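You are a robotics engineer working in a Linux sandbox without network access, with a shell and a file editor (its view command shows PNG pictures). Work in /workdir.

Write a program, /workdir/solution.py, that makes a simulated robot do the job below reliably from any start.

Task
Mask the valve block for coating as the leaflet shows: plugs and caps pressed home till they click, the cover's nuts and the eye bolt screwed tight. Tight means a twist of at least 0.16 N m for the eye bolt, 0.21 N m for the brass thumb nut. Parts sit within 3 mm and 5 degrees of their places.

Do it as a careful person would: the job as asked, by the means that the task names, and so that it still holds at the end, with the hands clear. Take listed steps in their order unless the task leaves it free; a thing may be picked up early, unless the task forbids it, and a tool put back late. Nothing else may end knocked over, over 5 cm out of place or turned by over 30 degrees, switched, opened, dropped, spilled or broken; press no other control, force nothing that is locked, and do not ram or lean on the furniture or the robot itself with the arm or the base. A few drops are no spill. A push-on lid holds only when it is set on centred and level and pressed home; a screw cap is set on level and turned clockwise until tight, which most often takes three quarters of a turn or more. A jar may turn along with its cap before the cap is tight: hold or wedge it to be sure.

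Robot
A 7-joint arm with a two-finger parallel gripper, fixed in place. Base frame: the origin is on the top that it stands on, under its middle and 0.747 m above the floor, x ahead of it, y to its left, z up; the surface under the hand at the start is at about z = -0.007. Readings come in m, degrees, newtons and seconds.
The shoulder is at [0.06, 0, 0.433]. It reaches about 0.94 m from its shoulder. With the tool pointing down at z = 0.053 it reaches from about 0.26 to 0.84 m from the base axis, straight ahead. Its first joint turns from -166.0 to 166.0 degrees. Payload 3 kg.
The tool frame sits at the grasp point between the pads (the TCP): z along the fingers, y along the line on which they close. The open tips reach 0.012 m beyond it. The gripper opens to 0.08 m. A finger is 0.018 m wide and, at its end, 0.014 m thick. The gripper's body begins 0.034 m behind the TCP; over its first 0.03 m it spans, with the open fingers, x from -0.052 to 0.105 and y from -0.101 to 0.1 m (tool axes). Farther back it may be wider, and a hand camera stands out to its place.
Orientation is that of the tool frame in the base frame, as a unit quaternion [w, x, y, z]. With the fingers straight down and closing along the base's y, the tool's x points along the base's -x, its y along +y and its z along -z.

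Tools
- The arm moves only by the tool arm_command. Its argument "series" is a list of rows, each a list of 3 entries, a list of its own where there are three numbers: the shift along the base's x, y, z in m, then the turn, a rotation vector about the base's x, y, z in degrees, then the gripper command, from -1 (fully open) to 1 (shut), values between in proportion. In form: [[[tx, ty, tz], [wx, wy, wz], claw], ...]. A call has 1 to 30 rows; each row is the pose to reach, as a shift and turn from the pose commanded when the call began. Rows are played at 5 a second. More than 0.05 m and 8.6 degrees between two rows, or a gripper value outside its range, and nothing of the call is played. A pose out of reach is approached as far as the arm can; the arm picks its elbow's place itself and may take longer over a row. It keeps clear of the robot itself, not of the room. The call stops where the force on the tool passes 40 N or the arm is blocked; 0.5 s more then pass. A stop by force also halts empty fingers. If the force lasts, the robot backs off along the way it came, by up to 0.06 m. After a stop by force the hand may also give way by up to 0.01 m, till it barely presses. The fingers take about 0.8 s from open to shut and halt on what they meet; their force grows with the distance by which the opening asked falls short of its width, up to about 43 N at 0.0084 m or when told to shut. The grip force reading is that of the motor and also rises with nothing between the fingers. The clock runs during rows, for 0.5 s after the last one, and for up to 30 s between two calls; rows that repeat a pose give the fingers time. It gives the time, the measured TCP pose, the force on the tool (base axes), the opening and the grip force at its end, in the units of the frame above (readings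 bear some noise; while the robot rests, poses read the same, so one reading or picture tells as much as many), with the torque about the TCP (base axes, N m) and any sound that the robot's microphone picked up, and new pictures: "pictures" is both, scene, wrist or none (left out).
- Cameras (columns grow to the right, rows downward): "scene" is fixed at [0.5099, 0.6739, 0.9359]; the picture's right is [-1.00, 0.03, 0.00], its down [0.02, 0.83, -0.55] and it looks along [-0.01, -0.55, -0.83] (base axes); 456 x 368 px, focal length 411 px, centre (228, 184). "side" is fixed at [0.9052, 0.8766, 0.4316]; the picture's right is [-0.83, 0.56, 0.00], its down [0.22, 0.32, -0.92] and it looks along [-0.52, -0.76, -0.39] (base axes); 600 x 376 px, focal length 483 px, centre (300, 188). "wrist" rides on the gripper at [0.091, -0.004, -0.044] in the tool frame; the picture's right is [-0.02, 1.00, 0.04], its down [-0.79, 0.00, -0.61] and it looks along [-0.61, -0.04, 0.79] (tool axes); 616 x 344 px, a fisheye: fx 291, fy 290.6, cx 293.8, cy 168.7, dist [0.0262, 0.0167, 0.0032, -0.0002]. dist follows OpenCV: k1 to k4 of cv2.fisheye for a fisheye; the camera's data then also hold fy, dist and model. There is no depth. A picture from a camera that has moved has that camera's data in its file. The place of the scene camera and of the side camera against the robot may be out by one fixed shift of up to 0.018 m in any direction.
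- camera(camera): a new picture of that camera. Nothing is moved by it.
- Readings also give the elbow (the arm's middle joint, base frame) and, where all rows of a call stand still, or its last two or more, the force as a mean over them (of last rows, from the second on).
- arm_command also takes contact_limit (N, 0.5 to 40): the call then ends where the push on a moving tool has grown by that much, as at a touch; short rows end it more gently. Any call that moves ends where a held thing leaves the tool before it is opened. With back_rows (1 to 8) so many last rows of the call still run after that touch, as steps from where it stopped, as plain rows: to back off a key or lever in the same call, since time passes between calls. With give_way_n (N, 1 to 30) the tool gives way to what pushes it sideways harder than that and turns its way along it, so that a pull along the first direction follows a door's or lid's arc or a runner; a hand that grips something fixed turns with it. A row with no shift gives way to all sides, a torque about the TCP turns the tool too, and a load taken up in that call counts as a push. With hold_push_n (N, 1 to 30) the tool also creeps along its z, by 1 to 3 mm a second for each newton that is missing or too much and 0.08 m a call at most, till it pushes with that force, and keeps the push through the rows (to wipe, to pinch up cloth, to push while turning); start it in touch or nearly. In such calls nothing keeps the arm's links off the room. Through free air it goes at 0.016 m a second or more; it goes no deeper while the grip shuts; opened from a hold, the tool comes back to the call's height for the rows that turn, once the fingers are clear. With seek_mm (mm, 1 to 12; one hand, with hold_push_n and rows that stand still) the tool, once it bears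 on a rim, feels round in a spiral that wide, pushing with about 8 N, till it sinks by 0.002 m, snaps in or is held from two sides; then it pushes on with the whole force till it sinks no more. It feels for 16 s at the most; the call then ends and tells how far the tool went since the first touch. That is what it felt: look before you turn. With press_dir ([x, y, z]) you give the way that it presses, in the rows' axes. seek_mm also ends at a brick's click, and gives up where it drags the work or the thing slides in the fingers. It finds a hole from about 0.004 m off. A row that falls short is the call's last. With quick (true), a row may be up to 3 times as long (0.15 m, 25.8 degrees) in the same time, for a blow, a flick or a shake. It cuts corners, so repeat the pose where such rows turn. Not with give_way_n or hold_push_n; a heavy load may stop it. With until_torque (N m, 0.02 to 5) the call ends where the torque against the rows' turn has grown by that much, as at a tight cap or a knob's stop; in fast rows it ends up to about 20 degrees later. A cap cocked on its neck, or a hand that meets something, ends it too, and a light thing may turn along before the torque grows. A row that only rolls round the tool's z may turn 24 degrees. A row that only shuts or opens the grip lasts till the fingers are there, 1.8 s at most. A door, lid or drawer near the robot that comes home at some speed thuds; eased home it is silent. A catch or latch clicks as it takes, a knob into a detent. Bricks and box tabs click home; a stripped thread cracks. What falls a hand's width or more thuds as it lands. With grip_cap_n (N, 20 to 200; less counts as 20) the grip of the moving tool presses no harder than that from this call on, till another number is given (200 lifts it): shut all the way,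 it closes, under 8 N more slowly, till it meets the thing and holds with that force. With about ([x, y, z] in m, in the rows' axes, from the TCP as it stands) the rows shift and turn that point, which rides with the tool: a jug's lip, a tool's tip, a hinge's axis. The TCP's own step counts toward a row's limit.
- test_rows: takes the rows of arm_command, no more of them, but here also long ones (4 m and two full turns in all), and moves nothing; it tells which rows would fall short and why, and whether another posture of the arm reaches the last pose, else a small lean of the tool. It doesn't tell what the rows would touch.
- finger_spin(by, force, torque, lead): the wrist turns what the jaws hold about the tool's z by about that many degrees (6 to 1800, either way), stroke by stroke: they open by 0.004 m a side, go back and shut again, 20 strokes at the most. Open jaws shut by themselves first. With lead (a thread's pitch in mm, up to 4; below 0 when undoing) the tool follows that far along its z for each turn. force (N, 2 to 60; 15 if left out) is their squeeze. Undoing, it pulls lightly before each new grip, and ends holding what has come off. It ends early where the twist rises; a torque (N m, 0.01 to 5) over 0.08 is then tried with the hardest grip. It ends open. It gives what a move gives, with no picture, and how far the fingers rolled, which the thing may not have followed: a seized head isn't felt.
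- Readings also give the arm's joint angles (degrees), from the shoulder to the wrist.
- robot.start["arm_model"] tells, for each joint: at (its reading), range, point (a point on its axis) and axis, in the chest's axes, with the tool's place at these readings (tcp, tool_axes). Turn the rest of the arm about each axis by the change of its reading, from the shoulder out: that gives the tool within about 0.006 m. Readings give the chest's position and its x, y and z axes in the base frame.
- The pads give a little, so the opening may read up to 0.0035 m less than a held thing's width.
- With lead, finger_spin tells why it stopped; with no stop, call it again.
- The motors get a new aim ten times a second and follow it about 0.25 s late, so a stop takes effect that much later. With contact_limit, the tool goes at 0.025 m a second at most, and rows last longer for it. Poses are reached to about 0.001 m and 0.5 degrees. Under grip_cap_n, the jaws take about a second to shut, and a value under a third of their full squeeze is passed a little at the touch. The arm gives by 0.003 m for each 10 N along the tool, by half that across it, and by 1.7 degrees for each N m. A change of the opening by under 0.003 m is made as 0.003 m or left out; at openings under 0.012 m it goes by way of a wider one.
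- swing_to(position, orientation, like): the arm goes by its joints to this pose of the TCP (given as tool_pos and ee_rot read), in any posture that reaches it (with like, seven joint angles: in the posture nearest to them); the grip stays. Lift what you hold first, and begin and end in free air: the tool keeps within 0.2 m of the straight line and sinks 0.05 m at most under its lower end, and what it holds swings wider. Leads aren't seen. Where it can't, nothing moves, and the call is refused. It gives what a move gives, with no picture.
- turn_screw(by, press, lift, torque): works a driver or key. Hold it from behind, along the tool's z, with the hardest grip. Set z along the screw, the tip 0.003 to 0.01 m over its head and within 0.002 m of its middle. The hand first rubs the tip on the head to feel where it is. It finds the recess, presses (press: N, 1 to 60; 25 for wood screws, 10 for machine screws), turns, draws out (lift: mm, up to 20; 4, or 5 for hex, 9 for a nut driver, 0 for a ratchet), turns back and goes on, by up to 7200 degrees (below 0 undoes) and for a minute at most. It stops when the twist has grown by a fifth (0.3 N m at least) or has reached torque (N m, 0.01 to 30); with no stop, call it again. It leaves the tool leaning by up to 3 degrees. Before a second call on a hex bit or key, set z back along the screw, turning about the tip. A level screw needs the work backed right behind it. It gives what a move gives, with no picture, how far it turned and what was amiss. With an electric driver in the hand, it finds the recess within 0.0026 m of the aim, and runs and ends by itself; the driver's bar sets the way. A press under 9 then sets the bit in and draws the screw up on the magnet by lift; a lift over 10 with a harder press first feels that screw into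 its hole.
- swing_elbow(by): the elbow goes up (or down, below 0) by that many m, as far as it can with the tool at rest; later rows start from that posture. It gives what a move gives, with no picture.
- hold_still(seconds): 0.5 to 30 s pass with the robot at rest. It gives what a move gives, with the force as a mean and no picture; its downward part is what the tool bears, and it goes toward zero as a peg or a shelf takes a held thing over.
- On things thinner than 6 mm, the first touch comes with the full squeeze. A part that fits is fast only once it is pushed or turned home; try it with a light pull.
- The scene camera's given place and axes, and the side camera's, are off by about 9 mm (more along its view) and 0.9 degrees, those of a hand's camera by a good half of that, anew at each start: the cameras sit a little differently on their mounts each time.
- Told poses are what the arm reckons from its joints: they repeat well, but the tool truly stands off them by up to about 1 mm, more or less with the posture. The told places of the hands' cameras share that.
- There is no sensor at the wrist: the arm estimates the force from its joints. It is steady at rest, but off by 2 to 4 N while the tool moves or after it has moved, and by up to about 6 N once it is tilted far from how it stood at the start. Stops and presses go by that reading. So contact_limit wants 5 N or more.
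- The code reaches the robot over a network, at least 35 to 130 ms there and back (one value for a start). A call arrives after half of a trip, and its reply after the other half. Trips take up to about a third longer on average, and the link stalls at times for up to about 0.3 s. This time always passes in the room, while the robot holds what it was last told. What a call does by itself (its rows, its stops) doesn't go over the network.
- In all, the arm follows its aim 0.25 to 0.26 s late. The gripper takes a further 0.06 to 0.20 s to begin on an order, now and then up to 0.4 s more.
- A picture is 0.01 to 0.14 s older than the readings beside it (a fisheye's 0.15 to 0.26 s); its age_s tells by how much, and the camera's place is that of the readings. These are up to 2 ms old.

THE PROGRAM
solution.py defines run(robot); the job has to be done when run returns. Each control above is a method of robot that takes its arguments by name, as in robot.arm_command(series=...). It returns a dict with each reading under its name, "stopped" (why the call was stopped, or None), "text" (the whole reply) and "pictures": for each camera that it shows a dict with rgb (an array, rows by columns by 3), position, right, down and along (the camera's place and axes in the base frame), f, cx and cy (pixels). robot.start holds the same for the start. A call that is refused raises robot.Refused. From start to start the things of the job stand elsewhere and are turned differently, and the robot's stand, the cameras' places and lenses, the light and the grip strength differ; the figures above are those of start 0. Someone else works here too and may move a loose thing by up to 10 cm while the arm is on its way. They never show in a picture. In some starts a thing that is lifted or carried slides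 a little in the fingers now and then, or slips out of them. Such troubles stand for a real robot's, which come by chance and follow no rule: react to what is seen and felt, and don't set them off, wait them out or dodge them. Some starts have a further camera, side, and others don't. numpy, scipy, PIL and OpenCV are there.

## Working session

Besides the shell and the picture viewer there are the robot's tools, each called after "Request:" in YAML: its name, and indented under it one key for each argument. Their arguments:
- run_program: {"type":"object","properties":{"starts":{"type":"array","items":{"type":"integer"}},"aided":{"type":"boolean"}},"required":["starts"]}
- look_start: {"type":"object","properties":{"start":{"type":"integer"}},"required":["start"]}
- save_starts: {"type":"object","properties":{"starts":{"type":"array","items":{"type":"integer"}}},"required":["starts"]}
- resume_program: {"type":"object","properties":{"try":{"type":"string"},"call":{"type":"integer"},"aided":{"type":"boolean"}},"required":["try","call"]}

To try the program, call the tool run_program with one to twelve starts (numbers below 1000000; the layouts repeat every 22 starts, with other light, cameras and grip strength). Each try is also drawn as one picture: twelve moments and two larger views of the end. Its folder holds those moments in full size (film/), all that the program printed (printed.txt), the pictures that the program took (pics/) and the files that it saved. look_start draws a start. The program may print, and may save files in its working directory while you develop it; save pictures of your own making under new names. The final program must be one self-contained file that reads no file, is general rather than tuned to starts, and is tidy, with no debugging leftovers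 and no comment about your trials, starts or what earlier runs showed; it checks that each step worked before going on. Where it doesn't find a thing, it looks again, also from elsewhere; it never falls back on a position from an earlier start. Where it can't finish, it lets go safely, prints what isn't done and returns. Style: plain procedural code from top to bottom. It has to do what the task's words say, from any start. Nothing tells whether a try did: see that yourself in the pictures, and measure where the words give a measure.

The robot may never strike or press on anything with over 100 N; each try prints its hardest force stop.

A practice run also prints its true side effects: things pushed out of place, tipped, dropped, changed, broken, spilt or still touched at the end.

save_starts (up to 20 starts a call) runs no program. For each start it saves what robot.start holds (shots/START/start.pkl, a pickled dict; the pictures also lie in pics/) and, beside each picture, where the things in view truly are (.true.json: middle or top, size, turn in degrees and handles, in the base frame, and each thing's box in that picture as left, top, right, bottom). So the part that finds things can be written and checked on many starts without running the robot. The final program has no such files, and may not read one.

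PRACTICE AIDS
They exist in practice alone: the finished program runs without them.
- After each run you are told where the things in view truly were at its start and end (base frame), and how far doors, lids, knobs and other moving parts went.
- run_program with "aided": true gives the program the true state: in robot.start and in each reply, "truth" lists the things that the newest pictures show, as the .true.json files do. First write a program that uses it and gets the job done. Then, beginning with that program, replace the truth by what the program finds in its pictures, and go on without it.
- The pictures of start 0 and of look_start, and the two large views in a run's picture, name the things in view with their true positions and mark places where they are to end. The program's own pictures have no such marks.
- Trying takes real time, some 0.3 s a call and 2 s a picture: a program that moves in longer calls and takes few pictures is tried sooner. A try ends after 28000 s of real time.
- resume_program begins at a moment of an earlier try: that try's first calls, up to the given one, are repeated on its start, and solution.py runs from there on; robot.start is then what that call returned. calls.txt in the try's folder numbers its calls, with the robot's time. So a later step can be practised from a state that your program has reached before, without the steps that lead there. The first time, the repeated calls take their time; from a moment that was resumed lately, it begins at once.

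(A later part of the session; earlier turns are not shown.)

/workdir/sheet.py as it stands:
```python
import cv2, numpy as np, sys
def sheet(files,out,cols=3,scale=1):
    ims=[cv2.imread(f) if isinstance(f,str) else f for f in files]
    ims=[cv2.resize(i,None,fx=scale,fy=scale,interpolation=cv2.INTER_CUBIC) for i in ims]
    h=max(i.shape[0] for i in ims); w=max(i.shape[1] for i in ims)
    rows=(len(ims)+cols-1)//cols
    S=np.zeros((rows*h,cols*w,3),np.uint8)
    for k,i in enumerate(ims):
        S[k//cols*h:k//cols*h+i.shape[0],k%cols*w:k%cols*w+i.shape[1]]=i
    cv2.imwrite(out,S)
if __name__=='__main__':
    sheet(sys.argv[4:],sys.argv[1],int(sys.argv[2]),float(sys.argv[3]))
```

View /workdir/v/b.png

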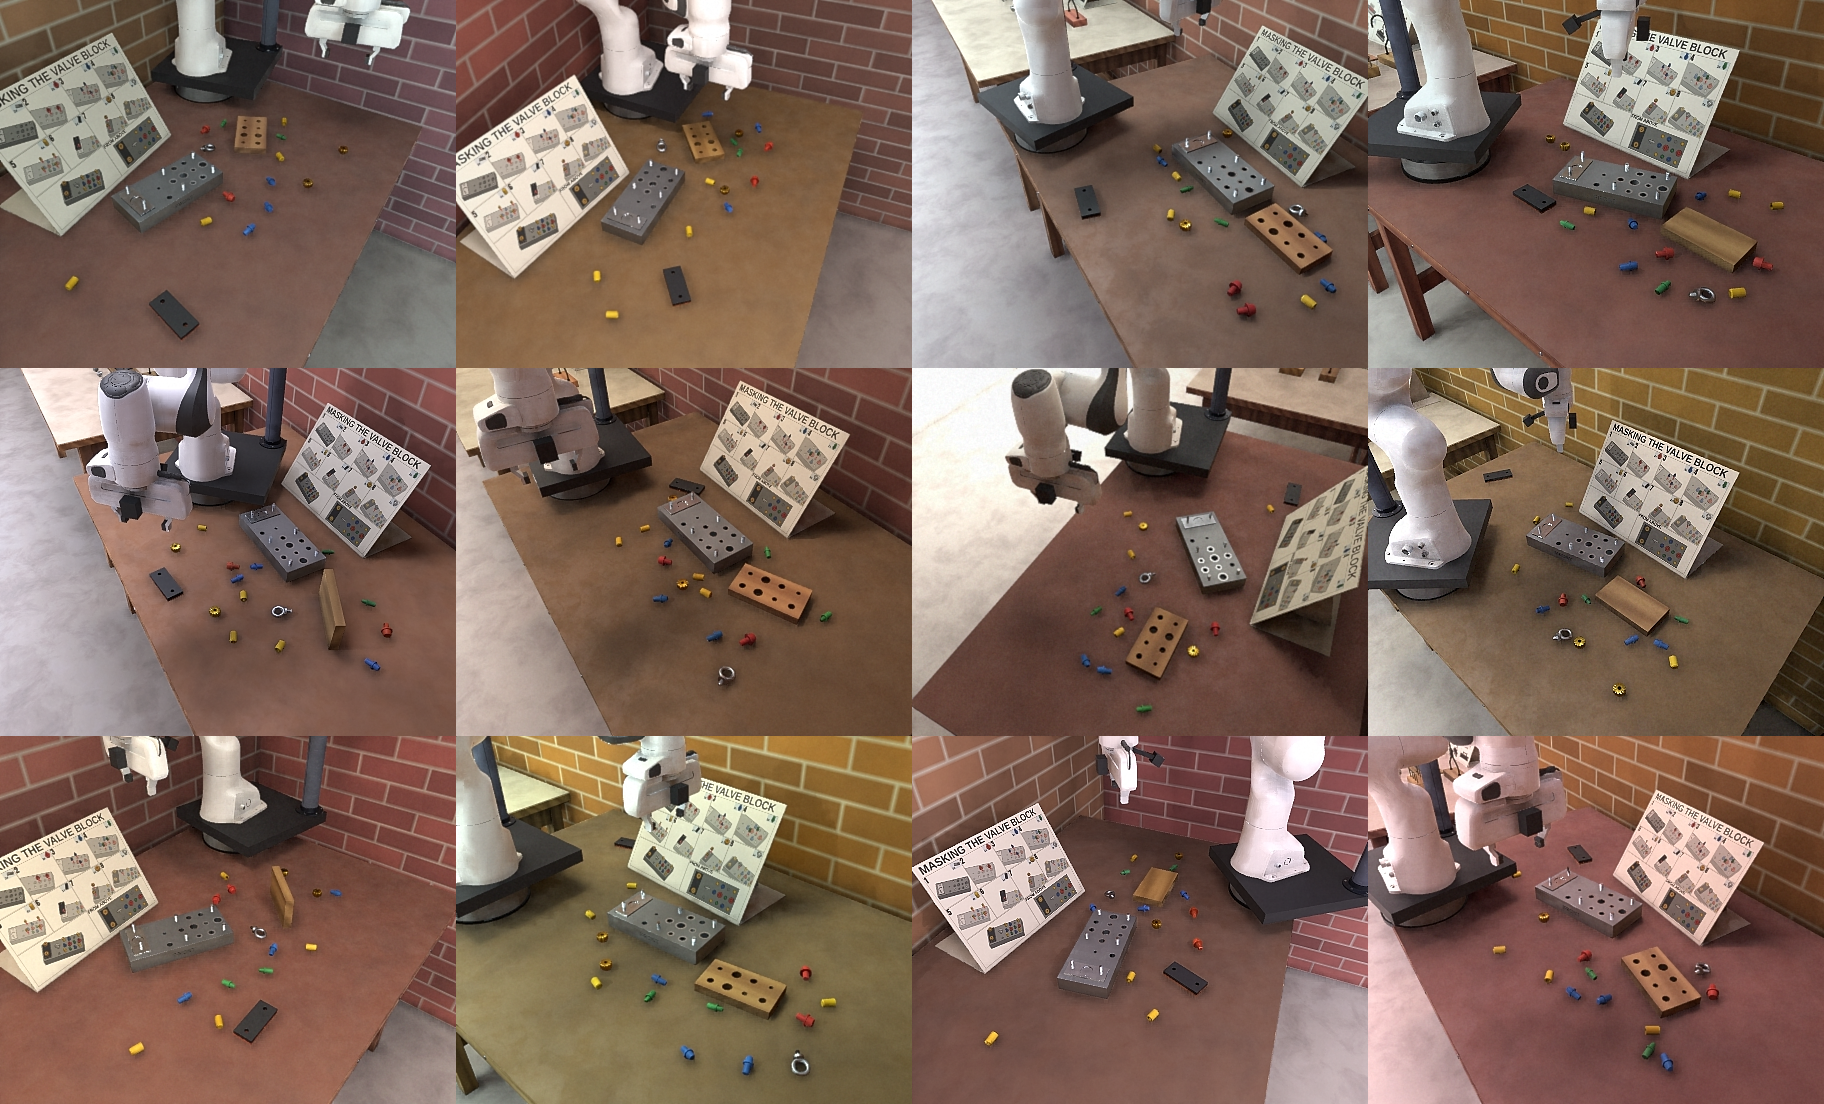

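```bash
cd /workdir; cat > truthlib.py <<'E'
import json,pickle
def truth(s):
    th={}
    for c in ('scene','wrist','side'):
        try:
            for t in json.load(open(f'/workdir/shots/{s}/pics/000_{c}.true.json'))['things']:
                th[(t['name'],tuple(t['centre']))]=t
        except FileNotFoundError: pass
    return list(th.values())
E
python3 - <<'E'
from truthlib import *
import numpy as np, cv2, collections
from sheet import sheet
ims=[]
col={'red':(0,0,255),'blue':(255,0,0),'green':(0,160,0),'yellow':(0,200,200),'brass':(0,100,160),'eye':(255,0,255),'flange':(0,0,0),'valve':(100,100,100),'plug':(50,120,200),'leaflet':(200,200,0)}
tilts=collections.defaultdict(list)
for s in range(22):
    im=np.full((380,300,3),255,np.uint8)
    P=lambda p:(int(70+p[0]*240),int(190-p[1]*240))
    cv2.circle(im,P((0,0)),int(.26*240),(200,200,200)); cv2.circle(im,P((0,0)),int(.84*240),(200,200,200))
    rs=[]
    for t in truth(s)+([x for x in truth(s+22) if x['name'][0] in 'vpl'] if s<4 else []):
        k=t['name'].split()[0]
        tilts[k].append(t['tilt'])
        if k in('valve','plug','leaflet','flange'):
            b=cv2.boxPoints(((t['centre'][0],t['centre'][1]),t['size'][:2],t['yaw']))
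            cv2.polylines(im,[np.array([P(p) for p in b])],True,col[k],1)
            if k in ('leaflet','plug'): print(s,t)
        else: cv2.circle(im,P(t['centre']),3,col[k],-1)
        if k not in('valve','plug','leaflet'): rs.append(round(float(np.hypot(*t['centre'][:2])),2))
    print(s,sorted(rs), [t['size'] for t in truth(s) if t['name'][0]=='f'])
    cv2.putText(im,str(s),(5,20),0,.6,(0,0,0))
    ims.append(im)
sheet(ims,'v/a.png',6)
for k,v in tilts.items(): print(k,collections.Counter(v))
E
```

```text
0 {'name': 'plug holder', 'centre': [0.328, -0.096, 0.004], 'size': [0.164, 0.091, 0.021], 'yaw': -127.0, 'tilt': 180, 'foot_top_z': [-0.007, 0.014], 'box': [296, 176, 333, 201]}
0 [0.26, 0.27, 0.3, 0.32, 0.35, 0.39, 0.4, 0.45, 0.45, 0.46, 0.48, 0.54, 0.55, 0.6, 0.88] [[0.044, 0.1, 0.013]]
1 {'name': 'plug holder', 'centre': [0.649, 0.221, 0.01], 'size': [0.174, 0.096, 0.023], 'yaw': -20.0, 'tilt': 0, 'foot_top_z': [-0.001, 0.021], 'box': [337, 226, 452, 283]}
1 {'name': 'plug holder', 'centre': [0.649, 0.221, 0.01], 'size': [0.174, 0.096, 0.023], 'yaw': -20.0, 'tilt': 0, 'foot_top_z': [-0.001, 0.021], 'box': [233, 148, 272, 180]}
1 [0.27, 0.28, 0.32, 0.35, 0.47, 0.51, 0.51, 0.54, 0.55, 0.61, 0.73, 0.75, 0.76, 0.79, 0.8] [[0.047, 0.107, 0.013]]
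2 [0.23, 0.29, 0.33, 0.38, 0.45, 0.52, 0.53, 0.69, 0.73, 0.77, 0.8, 0.82, 0.83, 0.83, 0.86] [[0.045, 0.101, 0.013]]
3 {'name': 'plug holder', 'centre': [0.339, -0.364, 0.004], 'size': [0.176, 0.097, 0.023], 'yaw': -88.0, 'tilt': 0, 'foot_top_z': [-0.008, 0.015], 'box': [340, 231, 450, 281]}
3 {'name': 'leaflet', 'centre': [0.586, -0.07, 0.135], 'size': [0.453, 0.208, 0.286], 'yaw': -83.0, 'tilt': 0, 'foot_top_z': [-0.008, 0.278], 'box': [102, 92, 203, 273]}
3 [0.18, 0.21, 0.25, 0.29, 0.31, 0.34, 0.35, 0.46, 0.48, 0.53, 0.53, 0.59, 0.6, 0.65, 0.67] [[0.048, 0.108, 0.013]]
4 {'name': 'leaflet', 'centre': [0.542, 0.358, 0.122], 'size': [0.401, 0.184, 0.253], 'yaw': -31.0, 'tilt': 0, 'foot_top_z': [-0.004, 0.249], 'box': [83, 72, 201, 271]}
4 [0.24, 0.27, 0.27, 0.3, 0.33, 0.37, 0.39, 0.49, 0.52, 0.58, 0.61, 0.61, 0.66, 0.7, 0.73] [[0.044, 0.099, 0.012]]
5 {'name': 'plug holder', 'centre': [0.573, -0.262, 0.039], 'size': [0.16, 0.089, 0.021], 'yaw': -86.0, 'tilt': 90, 'foot_top_z': [-0.006, 0.083], 'box': [147, 101, 186, 169]}
5 [0.26, 0.28, 0.28, 0.35, 0.38, 0.42, 0.43, 0.43, 0.46, 0.5, 0.52, 0.57, 0.66, 0.75, 0.75] [[0.043, 0.098, 0.012]]
6 {'name': 'leaflet', 'centre': [0.651, 0.212, 0.122], 'size': [0.393, 0.18, 0.248], 'yaw': -45.0, 'tilt': 0, 'foot_top_z': [-0.002, 0.246], 'box': [95, 61, 223, 243]}
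6 [0.35, 0.41, 0.43, 0.47, 0.5, 0.52, 0.65, 0.68, 0.75, 0.75, 0.76, 0.82, 0.83, 0.88, 0.89] [[0.043, 0.098, 0.012]]
7 [0.26, 0.37, 0.38, 0.39, 0.46, 0.47, 0.53, 0.62, 0.64, 0.65, 0.71, 0.79, 0.82, 0.84, 0.85] [[0.043, 0.097, 0.012]]
8 [0.26, 0.26, 0.3, 0.37, 0.39, 0.42, 0.45, 0.5, 0.52, 0.58, 0.65, 0.74, 0.78, 0.8, 0.8] [[0.043, 0.096, 0.012]]
9 [0.28, 0.28, 0.33, 0.35, 0.36, 0.49, 0.54, 0.56, 0.62, 0.64, 0.69, 0.73, 0.79, 0.83, 0.88] [[0.043, 0.098, 0.012]]
10 {'name': 'leaflet', 'centre': [0.674, 0.287, 0.117], 'size': [0.392, 0.18, 0.247], 'yaw': -108.0, 'tilt': 0, 'foot_top_z': [-0.006, 0.241], 'box': [123, 95, 276, 223]}
10 [0.17, 0.22, 0.23, 0.26, 0.26, 0.3, 0.34, 0.38, 0.39, 0.42, 0.45, 0.48, 0.66, 0.73, 0.81] [[0.043, 0.098, 0.012]]
11 {'name': 'leaflet', 'centre': [0.498, 0.541, 0.125], 'size': [0.407, 0.187, 0.257], 'yaw': -11.0, 'tilt': 0, 'foot_top_z': [-0.004, 0.254], 'box': [98, 71, 196, 233]}
11 [0.35, 0.38, 0.41, 0.51, 0.52, 0.56, 0.6, 0.6, 0.64, 0.7, 0.74, 0.81, 0.83, 0.85, 0.87] [[0.043, 0.096, 0.012]]
12 {'name': 'plug holder', 'centre': [0.237, 0.241, 0.008], 'size': [0.16, 0.089, 0.021], 'yaw': -164.0, 'tilt': 0, 'foot_top_z': [-0.002, 0.019], 'box': [397, 220, 511, 273]}
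12 [0.25, 0.29, 0.34, 0.37, 0.39, 0.47, 0.55, 0.55, 0.58, 0.59, 0.63, 0.66, 0.69, 0.86, 0.89] [[0.043, 0.098, 0.012]]
13 [0.26, 0.27, 0.39, 0.39, 0.43, 0.43, 0.47, 0.49, 0.52, 0.55, 0.58, 0.61, 0.73, 0.76, 0.83] [[0.044, 0.098, 0.012]]
14 {'name': 'leaflet', 'centre': [0.496, 0.488, 0.131], 'size': [0.419, 0.192, 0.264], 'yaw': -15.0, 'tilt': 0, 'foot_top_z': [-0.001, 0.263], 'box': [0, 98, 155, 376]}
14 [0.35, 0.36, 0.38, 0.45, 0.49, 0.52, 0.54, 0.57, 0.63, 0.77, 0.77, 0.82, 0.83, 0.89, 0.9] [[0.048, 0.108, 0.014]]
15 [0.29, 0.32, 0.32, 0.44, 0.45, 0.56, 0.62, 0.66, 0.67, 0.7, 0.74, 0.76, 0.81, 0.83, 0.83] [[0.045, 0.103, 0.013]]
16 [0.23, 0.33, 0.4, 0.42, 0.45, 0.47, 0.48, 0.51, 0.55, 0.58, 0.63, 0.66, 0.67, 0.74, 0.79] [[0.046, 0.103, 0.013]]
17 [0.35, 0.36, 0.37, 0.37, 0.46, 0.51, 0.59, 0.6, 0.6, 0.65, 0.69, 0.76, 0.81, 0.84, 0.89] [[0.047, 0.106, 0.013]]
18 {'name': 'plug holder', 'centre': [0.69, 0.235, 0.004], 'size': [0.16, 0.088, 0.021], 'yaw': -7.0, 'tilt': 0, 'foot_top_z': [-0.006, 0.015], 'box': [345, 184, 404, 231]}
18 [0.31, 0.36, 0.45, 0.47, 0.48, 0.54, 0.59, 0.66, 0.66, 0.71, 0.71, 0.76, 0.8, 0.81, 0.88] [[0.043, 0.098, 0.012]]
19 [0.24, 0.36, 0.37, 0.41, 0.46, 0.47, 0.5, 0.51, 0.52, 0.61, 0.62, 0.65, 0.69, 0.73, 0.73] [[0.048, 0.108, 0.014]]
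20 {'name': 'leaflet', 'centre': [0.622, 0.107, 0.118], 'size': [0.389, 0.178, 0.246], 'yaw': -166.0, 'tilt': 0, 'foot_top_z': [-0.005, 0.241], 'box': [116, 127, 268, 242]}
20 [0.26, 0.28, 0.33, 0.38, 0.41, 0.44, 0.51, 0.58, 0.59, 0.64, 0.68, 0.73, 0.78, 0.78, 0.87] [[0.043, 0.097, 0.012]]
21 [0.3, 0.38, 0.38, 0.45, 0.46, 0.48, 0.57, 0.58, 0.7, 0.73, 0.83, 0.83, 0.86, 0.88, 0.89] [[0.043, 0.098, 0.012]]
flange Counter({0: 22})
red Counter({90: 44})
blue Counter({102: 36, 103: 30})
green Counter({96: 44})
yellow Counter({90: 88})
brass Counter({0: 44})
eye Counter({101: 22})
valve Counter({0: 9})
plug Counter({0: 5, 180: 1, 90: 1})
leaflet Counter({0: 7})
```

View /workdir/v/a.png

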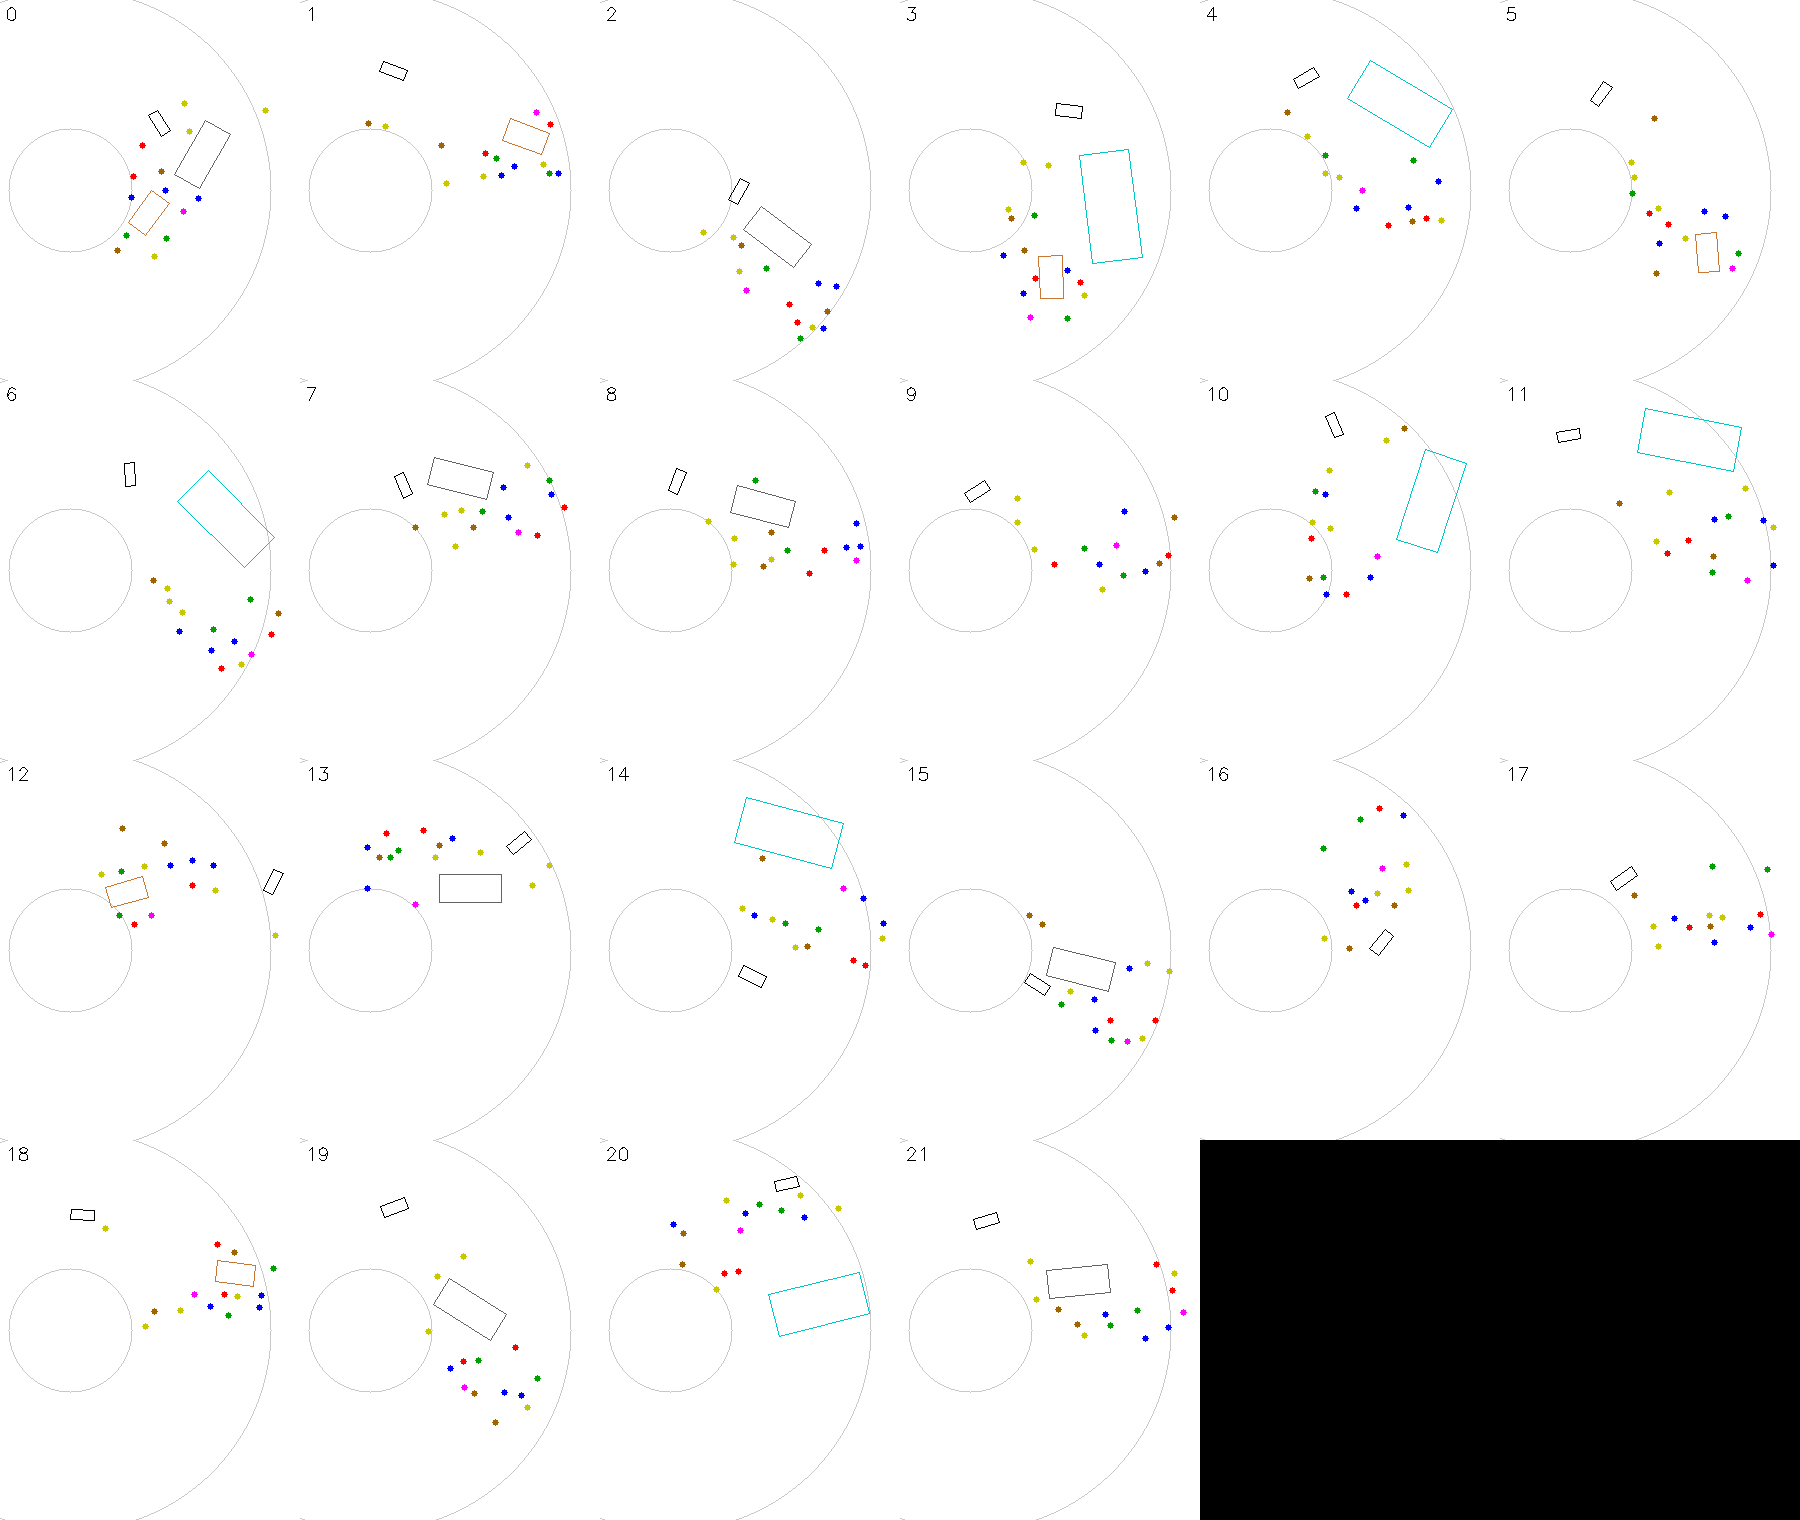

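```bash
cd /workdir; python3 - <<'E'
import pickle,numpy as np
d=pickle.load(open('shots/0/start.pkl','rb'))
p=d['pictures']['scene']
for u,v in [(281/3,628/3),(622/3,378/3),(165/3,507/3)]:
    r=p['along']+p['right']*(u-p['cx'])/p['f']+p['down']*(v-p['cy'])/p['f']
    print(p['position']+r*(-0.007-p['position'][2])/r[2])
E
cat > solution.py <<'E'
import numpy as np, time, os, pickle, sys
from scipy.spatial.transform import Rotation as Rot
def quat(R):
    x,y,z,w=Rot.from_matrix(R).as_quat(); return [w,x,y,z]
def rot(q): return Rot.from_quat([q[1],q[2],q[3],q[0]]).as_matrix()
def frame(head,pitch):
    return Rot.from_euler('z',head,degrees=True).as_matrix()@Rot.from_euler('y',-pitch,degrees=True).as_matrix()@np.diag([-1.,1,-1])
def run(robot):
    print(os.getcwd(), sys.version, [a for a in dir(robot) if not a.startswith('_')])
    print(robot.start.get('truth'))
    def go(p,R,cams=('wrist',)):
        t=time.time()
        try: r=robot.swing_to(position=list(map(float,p)),orientation=list(map(float,quat(R))))
        except robot.Refused as e:
            print('refused',e); return
        t1=time.time()
        for c in cams: r2=robot.camera(camera=c)
        print(t1-t,time.time()-t1,r['text'])
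        return r2
    r=go([.63,.04,.22],frame(-30,15))
    print({k:v for k,v in r.items() if k!='pictures'})
    go([.68,.12,.17],frame(-30,15))
    go([.60,-.06,.17],frame(-30,15))
    go([.60,-.04,.10],frame(-30,15))
    go([.58,.14,.16],frame(-30,-20))
    go([.55,.09,.11],frame(-30,-20))
    go([.60,.20,.11],frame(-30,-20))
    go([.50,.1,.2],frame(0,0),())
    go([.33,.184,.05],frame(0,0))
    go([.42,.0,.07],frame(0,0))
    go([.49,-.09,.04],frame(0,0))
    go([.42,-.2,.04],frame(0,0))
    go([.37,-.276,.04],frame(0,0))
    go([.40,0,.2],frame(0,0),())
    go([.40,.076,.05],frame(0,0))
    go([.39,.278,.06],frame(0,0))
    go([.50,.4,.3],frame(0,0),())
    go([.62,.52,.25],frame(-34,0),('side',))
    go([.62,.52,.25],frame(56,0),('side',))
E
```

```text
[ 0.85039584  0.1199378  -0.007     ]
[ 0.55062175 -0.16367037 -0.007     ]
[ 0.97951232 -0.01452364 -0.007     ]
```

Request:
run_program:
  starts: [0]
  aided: true

```text
start 0: the program crashed; ended at 14 s after 15 calls; force stops 0; side effects: none; picture: runs/003_start0/film.png
truly, at the start (base frame, m): flange cover middle [0.372, 0.278, -0.001], turned -148.0 degrees; red masking plug middle [0.263, 0.058, 0.006], turned -105.0 degrees; red masking plug middle [0.301, 0.184, 0.006], turned -90.0 degrees; blue masking plug middle [0.396, -0.001, 0.002], turned -71.0 degrees; blue masking plug middle [0.535, -0.034, 0.002], turned 147.0 degrees; blue masking plug middle [0.257, -0.032, 0.002], turned 137.0 degrees; green masking plug middle [0.401, -0.2, 0.001], turned -160.0 degrees; green masking plug middle [0.237, -0.189, 0.0], turned -33.0 degrees; yellow stud cap middle [0.352, -0.276, 0.001], turned -134.0 degrees; yellow stud cap middle [0.814, 0.333, 0.001], turned 55.0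 degrees; yellow stud cap middle [0.497, 0.243, 0.001], turned 54.0 degrees; yellow stud cap middle [0.478, 0.362, 0.001], turned 35.0 degrees; brass thumb nut middle [0.381, 0.076, 0.002], turned 30.0 degrees; brass thumb nut middle [0.197, -0.25, 0.002], turned 51.0 degrees; eye bolt middle [0.473, -0.091, 0.001], turned 8.0 degrees; valve block middle [0.551, 0.147, 0.027], turned -120.0 degrees
truly, at the end (base frame, m): flange cover middle [0.372, 0.278, -0.001], turned -148.0 degrees; red masking plug middle [0.263, 0.058, 0.006], turned -105.0 degrees; red masking plug middle [0.301, 0.184, 0.006], turned -90.0 degrees; blue masking plug middle [0.396, -0.001, 0.002], turned -71.0 degrees; blue masking plug middle [0.535, -0.034, 0.002], turned 147.0 degrees; blue masking plug middle [0.257, -0.032, 0.002], turned 137.0 degrees; green masking plug middle [0.401, -0.2, 0.001], turned -160.0 degrees; yellow stud cap middle [0.352, -0.276, 0.001], turned -134.0 degrees; yellow stud cap middle [0.814, 0.333, 0.001], turned 55.0 degrees; yellow stud cap middle [0.497, 0.243, 0.001], turned 54.0 degrees; yellow stud cap middle [0.478, 0.362, 0.001], turned 35.0 degrees; brass thumb nut middle [0.381, 0.076, 0.002], turned 30.0 degrees; brass thumb nut middle [0.197, -0.25, 0.002], turned 51.0 degrees; eye bolt middle [0.473, -0.091, 0.001], turned 8.0 degrees; valve block middle [0.551, 0.147, 0.027], turned -120.0 degrees; leaflet middle [0.751, -0.063, 0.119], turned -136.0 degrees
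 0.958, -0.033]
wrist_force: [-0.5, 1.4, 0.7]
wrist_torque: [-0.25, 0.03, 0.09]
opening: 0.08
gripper_force: 0.1
joint angles: [12.1, 36.9, -13.0, 132.7, 6.4, -1.4, 26.2]
elbow: [0.3119, 0.0351, 0.6378]
chest position: [0.0001, -0.0001, 0.4328]
chest axes: [[1.0, 0.0, 0.0], [0.0, 1.0, 0.0], [0.0, 0.0, 1.0]]
0.6332061290740967 0.5770103931427002 time_s: 10.2
tool_pos: [0.5796, 0.1404, 0.1607]
ee_rot: [-0.168, 0.255, 0.951, 0.045]
wrist_force: [-1.4, -0.5, -3.1]
wrist_torque: [0.11, 0.13, 0.07]
opening: 0.08
gripper_force: 0.1
joint angles: [1.9, 31.2, 10.1, 117.2, 10.6, 47.6, 33.1]
elbow: [0.2932, 0.0221, 0.6609]
chest position: [0.0001, -0.0001, 0.4328]
chest axes: [[1.0, 0.0001, 0.0], [-0.0001, 1.0, 0.0], [0.0, 0.0, 1.0]]
0.3819444179534912 0.5180327892303467 time_s: 11.3
tool_pos: [0.5497, 0.0898, 0.1103]
ee_rot: [-0.168, 0.256, 0.951, 0.044]
wrist_force: [0.1, 1.3, -2.0]
wrist_torque: [-0.2, 0.14, 0.14]
opening: 0.08
gripper_force: 0.2
joint angles: [-1.4, 33.7, 8.6, 123.2, 10.8, 40.1, 27.3]
elbow: [0.3042, 0.0071, 0.65]
chest position: [0.0001, -0.0001, 0.4328]
chest axes: [[1.0, -0.0001, 0.0], [0.0001, 1.0, 0.0], [0.0, 0.0, 1.0]]
0.4183993339538574 0.49804139137268066 time_s: 12.5
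tool_pos: [0.6001, 0.2003, 0.1101]
ee_rot: [-0.168, 0.255, 0.951, 0.042]
wrist_force: [-2.0, 0.7, -2.5]
wrist_torque: [0.06, -0.18, 0.16]
opening: 0.08
gripper_force: 0.0
joint angles: [14.9, 41.6, 2.4, 107.1, 17.5, 46.8, 33.2]
elbow: [0.3209, 0.0731, 0.615]
chest position: [0.0001, -0.0, 0.4328]
chest axes: [[1.0, 0.0002, 0.0], [-0.0002, 1.0, 0.0], [0.0, 0.0, 1.0]]
0.6224198341369629 1.430511474609375e-06 time_s: 14.4
tool_pos: [0.4997, 0.0998, 0.2004]
ee_rot: [0.0, 0.0, 1.0, 0.001]
wrist_force: [-0.8, 1.0, -1.3]
wrist_torque: [-0.02, 0.06, 0.05]
opening: 0.08
gripper_force: 0.1
joint angles: [14.9, 10.3, -1.9, 146.9, 1.3, 22.8, 11.8]
elbow: [0.1941, 0.0331, 0.7288]
chest position: [0.0, -0.0001, 0.4328]
chest axes: [[1.0, 0.0, 0.0], [0.0, 1.0, 0.0], [0.0, 0.0, 1.0]]
Traceback (most recent call last):
  File "solution.py", line 28, in run
    go([.50,.1,.2],frame(0,0),())
    ~~^^^^^^^^^^^^^^^^^^^^^^^^^^^
  File "solution.py", line 19, in go
    return r2
           ^^
UnboundLocalError: cannot access local variable 'r2' where it is not associated with a value
```

```bash
cd /workdir; ls runs/003_start0 runs/003_start0/*/; head -c 6000 runs/003_start0/printed.txt; cat runs/003_start0/calls.txt; python3 sheet.py v/a.png 2 1.6 $(ls runs/003_start0/pics/*wrist.png | tail -7 | head -4);  python3 sheet.py v/b.png 2 1.6 $(ls runs/003_start0/pics/*wrist.png | tail -3)
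```

```text
runs/003_start0:
calls.txt
film
film.png
pics
printed.txt
solution.py

runs/003_start0/film/:
00_0s.png
01_0s.png
02_6s.png
03_6s.png
04_6s.png
05_6s.png
06_13s.png
07_13s.png
08_13s.png
09_13s.png
10_14s.png
11_14s.png

runs/003_start0/pics/:
000_scene.json
000_scene.png
000_side.json
000_side.png
000_wrist.json
000_wrist.png
002_wrist.json
002_wrist.png
004_wrist.json
004_wrist.png
007_wrist.json
007_wrist.png
009_wrist.json
009_wrist.png
011_wrist.json
011_wrist.png
013_wrist.json
013_wrist.png
016_wrist.json
016_wrist.png
/workdir/runs/003_start0 3.13.15 (main, Aug  5 2026, 12:25:43) [GCC 15.3.0] ['Refused', 'start']
[{'name': 'flange cover', 'centre': [0.372, 0.278, -0.001], 'size': [0.044, 0.1, 0.013], 'yaw': -148.0, 'tilt': 0, 'foot_top_z': [-0.007, 0.006]}, {'name': 'red masking plug', 'centre': [0.263, 0.058, 0.006], 'size': [0.025, 0.025, 0.033], 'yaw': -105.0, 'tilt': 90, 'foot_top_z': [-0.007, 0.018]}, {'name': 'red masking plug', 'centre': [0.301, 0.184, 0.006], 'size': [0.025, 0.025, 0.033], 'yaw': -90.0, 'tilt': 90, 'foot_top_z': [-0.007, 0.018]}, {'name': 'blue masking plug', 'centre': [0.396, -0.001, 0.002], 'size': [0.019, 0.019, 0.033], 'yaw': -71.0, 'tilt': 102, 'foot_top_z': [-0.013, 0.017]}, {'name': 'blue masking plug', 'centre': [0.535, -0.034, 0.002], 'size': [0.019, 0.019, 0.033], 'yaw': 147.0, 'tilt': 102, 'foot_top_z': [-0.013, 0.017]}, {'name': 'blue masking plug', 'centre': [0.257, -0.032, 0.002], 'size': [0.019, 0.019, 0.033], 'yaw': 137.0, 'tilt': 103, 'foot_top_z': [-0.012, 0.016]}, {'name': 'green masking plug', 'centre': [0.401, -0.2, 0.001], 'size': [0.015, 0.015, 0.033], 'yaw': -160.0, 'tilt': 96, 'foot_top_z': [-0.009, 0.01]}, {'name': 'green masking plug', 'centre': [0.237, -0.189, 0.0], 'size': [0.015, 0.015, 0.033], 'yaw':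 -33.0, 'tilt': 96, 'foot_top_z': [-0.01, 0.011]}, {'name': 'yellow stud cap', 'centre': [0.352, -0.276, 0.001], 'size': [0.015, 0.015, 0.025], 'yaw': -134.0, 'tilt': 90, 'foot_top_z': [-0.007, 0.009]}, {'name': 'yellow stud cap', 'centre': [0.814, 0.333, 0.001], 'size': [0.015, 0.015, 0.025], 'yaw': 55.0, 'tilt': 90, 'foot_top_z': [-0.007, 0.009]}, {'name': 'yellow stud cap', 'centre': [0.497, 0.243, 0.001], 'size': [0.015, 0.015, 0.025], 'yaw': 54.0, 'tilt': 90, 'foot_top_z': [-0.007, 0.009]}, {'name': 'yellow stud cap', 'centre': [0.478, 0.362, 0.001], 'size': [0.015, 0.015, 0.025], 'yaw': 35.0, 'tilt': 90, 'foot_top_z': [-0.007, 0.009]}, {'name': 'brass thumb nut', 'centre': [0.381, 0.076, 0.002], 'size': [0.027, 0.027, 0.017], 'yaw': 30.0, 'tilt': 0, 'foot_top_z': [-0.007, 0.01]}, {'name': 'brass thumb nut', 'centre': [0.197, -0.25, 0.002], 'size': [0.027, 0.027, 0.017], 'yaw': 51.0, 'tilt': 0, 'foot_top_z': [-0.007, 0.01]}, {'name': 'eye bolt', 'centre': [0.473, -0.091, 0.001], 'size': [0.036, 0.019, 0.05], 'yaw': 8.0, 'tilt': 101, 'foot_top_z': [-0.013, 0.015]}, {'name': 'valve block', 'centre': [0.551, 0.147, 0.027], 'size': [0.26, 0.119, 0.068], 'yaw': -120.0, 'tilt': 0, 'foot_top_z': [-0.007, 0.062]}]
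0.7619905471801758 0.7192049026489258 time_s: 2.3
tool_pos: [0.6298, 0.041, 0.2201]
ee_rot: [0.127, 0.256, 0.958, -0.035]
wrist_force: [-1.0, 1.4, -0.3]
wrist_torque: [-0.11, 0.09, 0.03]
opening: 0.08
gripper_force: 0.0
joint angles: [24.6, 21.3, -19.4, 131.3, -7.5, 16.6, 44.0]
elbow: [0.242, 0.0531, 0.699]
chest position: [0.0001, -0.0001, 0.4328]
chest axes: [[1.0, 0.0, 0.0], [0.0, 1.0, 0.0], [0.0, 0.0, 1.0]]
{'stopped': None, 'text': 'taken', 'taken': '', 'truth': [{'name': 'flange cover', 'centre': [0.372, 0.278, -0.001], 'size': [0.044, 0.1, 0.013], 'yaw': -148.0, 'tilt': 0, 'foot_top_z': [-0.007, 0.006]}, {'name': 'red masking plug', 'centre': [0.263, 0.058, 0.006], 'size': [0.025, 0.025, 0.033], 'yaw': -105.0, 'tilt': 90, 'foot_top_z': [-0.007, 0.018]}, {'name': 'red masking plug', 'centre': [0.301, 0.184, 0.006], 'size': [0.025, 0.025, 0.033], 'yaw': -90.0, 'tilt': 90, 'foot_top_z': [-0.007, 0.018]}, {'name': 'blue masking plug', 'centre': [0.396, -0.001, 0.002], 'size': [0.019, 0.019, 0.033], 'yaw': -71.0, 'tilt': 102, 'foot_top_z': [-0.013, 0.017]}, {'name': 'blue masking plug', 'centre': [0.535, -0.034, 0.002], 'size': [0.019, 0.019, 0.033], 'yaw': 147.0, 'tilt': 102, 'foot_top_z': [-0.013, 0.017]}, {'name': 'blue masking plug', 'centre': [0.257, -0.032, 0.002], 'size': [0.019, 0.019, 0.033], 'yaw': 137.0, 'tilt': 103, 'foot_top_z': [-0.012, 0.016]}, {'name': 'green masking plug', 'centre': [0.401, -0.2, 0.001], 'size': [0.015, 0.015, 0.033], 'yaw': -160.0, 'tilt': 96, 'foot_top_z': [-0.009, 0.01]}, {'name': 'green masking plug', 'centre': [0.237, -0.189, 0.0], 'size': [0.015, 0.015, 0.033], 'yaw': -33.0, 'tilt': 96, 'foot_top_z': [-0.01, 0.011]}, {'name': 'yellow stud cap', 'centre': [0.352, -0.276, 0.001], 'size': [0.015, 0.015, 0.025], 'yaw': -134.0, 'tilt':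 90, 'foot_top_z': [-0.007, 0.009]}, {'name': 'yellow stud cap', 'centre': [0.814, 0.333, 0.001], 'size': [0.015, 0.015, 0.025], 'yaw': 55.0, 'tilt': 90, 'foot_top_z': [-0.007, 0.009]}, {'name': 'yellow stud cap', 'centre': [0.497, 0.243, 0.001], 'size': [0.015, 0.015, 0.025], 'yaw': 54.0, 'tilt': 90, 'foot_top_z': [-0.007, 0.009]}, {'name': 'yellow stud cap', 'centre': [0.478, 0.362, 0.001], 'size': [0.015, 0.015, 0.025], 'yaw': 35.0, 'tilt': 90, 'foot_top_z': [-0.007, 0.009]}, {'name': 'brass thumb nut', 'centre': [0.381, 0.076, 0.002], 'size': [0.027, 0.027, 0.017], 'yaw': 30.0, 'tilt': 0, 'foot_top_z': [-0.007, 0.01]}, {'name': 'brass thumb nut', 'centre': [0.197, -0.25, 0.002], 'size': [0.027, 0.027, 0.017], 'yaw': 51.0, 'tilt': 0, 'foot_top_z': [-0.007, 0.01]}, {'name': 'eye bolt', 'centre': [0.473, -0.091, 0.001], 'size': [0.036, 0.019, 0.05], 'yaw': 8.0, 'tilt': 101, 'foot_top_z': [-0.013, 0.015]}, {'name': 'leaflet', 'centre': [0.751, -0.063, 0.119], 'size': [0.399, 0.183, 0.252], 'yaw': -136.0, 'tilt': 0, 'foot_top_z': [-0.007, 0.245]}]}
0.6746764183044434 0.5774815082550049 time_s: 4.3
tool_pos: [0.6801, 0.12, 0.1696]
ee_rot: [0.127, 0.256, 0.958, -0.035]
wrist_force: [-0.6, -0.2, -0.1]
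wrist_torque: [0.11, -0.21, 0.08]
opening: 0.08
gripper_force: 0.0
joint angles: [33.4, 36.3, -21.0, 116.5, 3.7, 18.8, 43.9]
elbow: [0.2839, 0.113, 0.642]
chest position: [0.0001, -0.0001, 0.4328]
chest axes: [[1.0, 0.0, 0.0], [0.0, 1.0, 0.0], [0.0, 0.0, 1.0]]
0.6660499572753906 0.5597021579742432 time_s: 6.4
tool_pos: [0.5999, -0.0592, 0.1695]
ee_rot: [0.124, 0.257, 0.958, -0.033]
wrist_force: [-0.9, 0.7, -0.4]
wrist_torque: [-0.09, -0.11, 0.09]
opening: 0.08
gripper_force: 0.1
joint1 2.3 s swing_to
2 2.4 s camera
3 4.3 s swing_to
4 4.3 s camera
5 6.4 s swing_to
6 6.4 s camera
7 8.2 s swing_to
8 8.3 s camera
9 10.2 s swing_to
10 10.2 s camera
11 11.3 s swing_to
12 11.3 s camera
13 12.5 s swing_to
14 12.6 s camera
15 14.4 s swing_to
```

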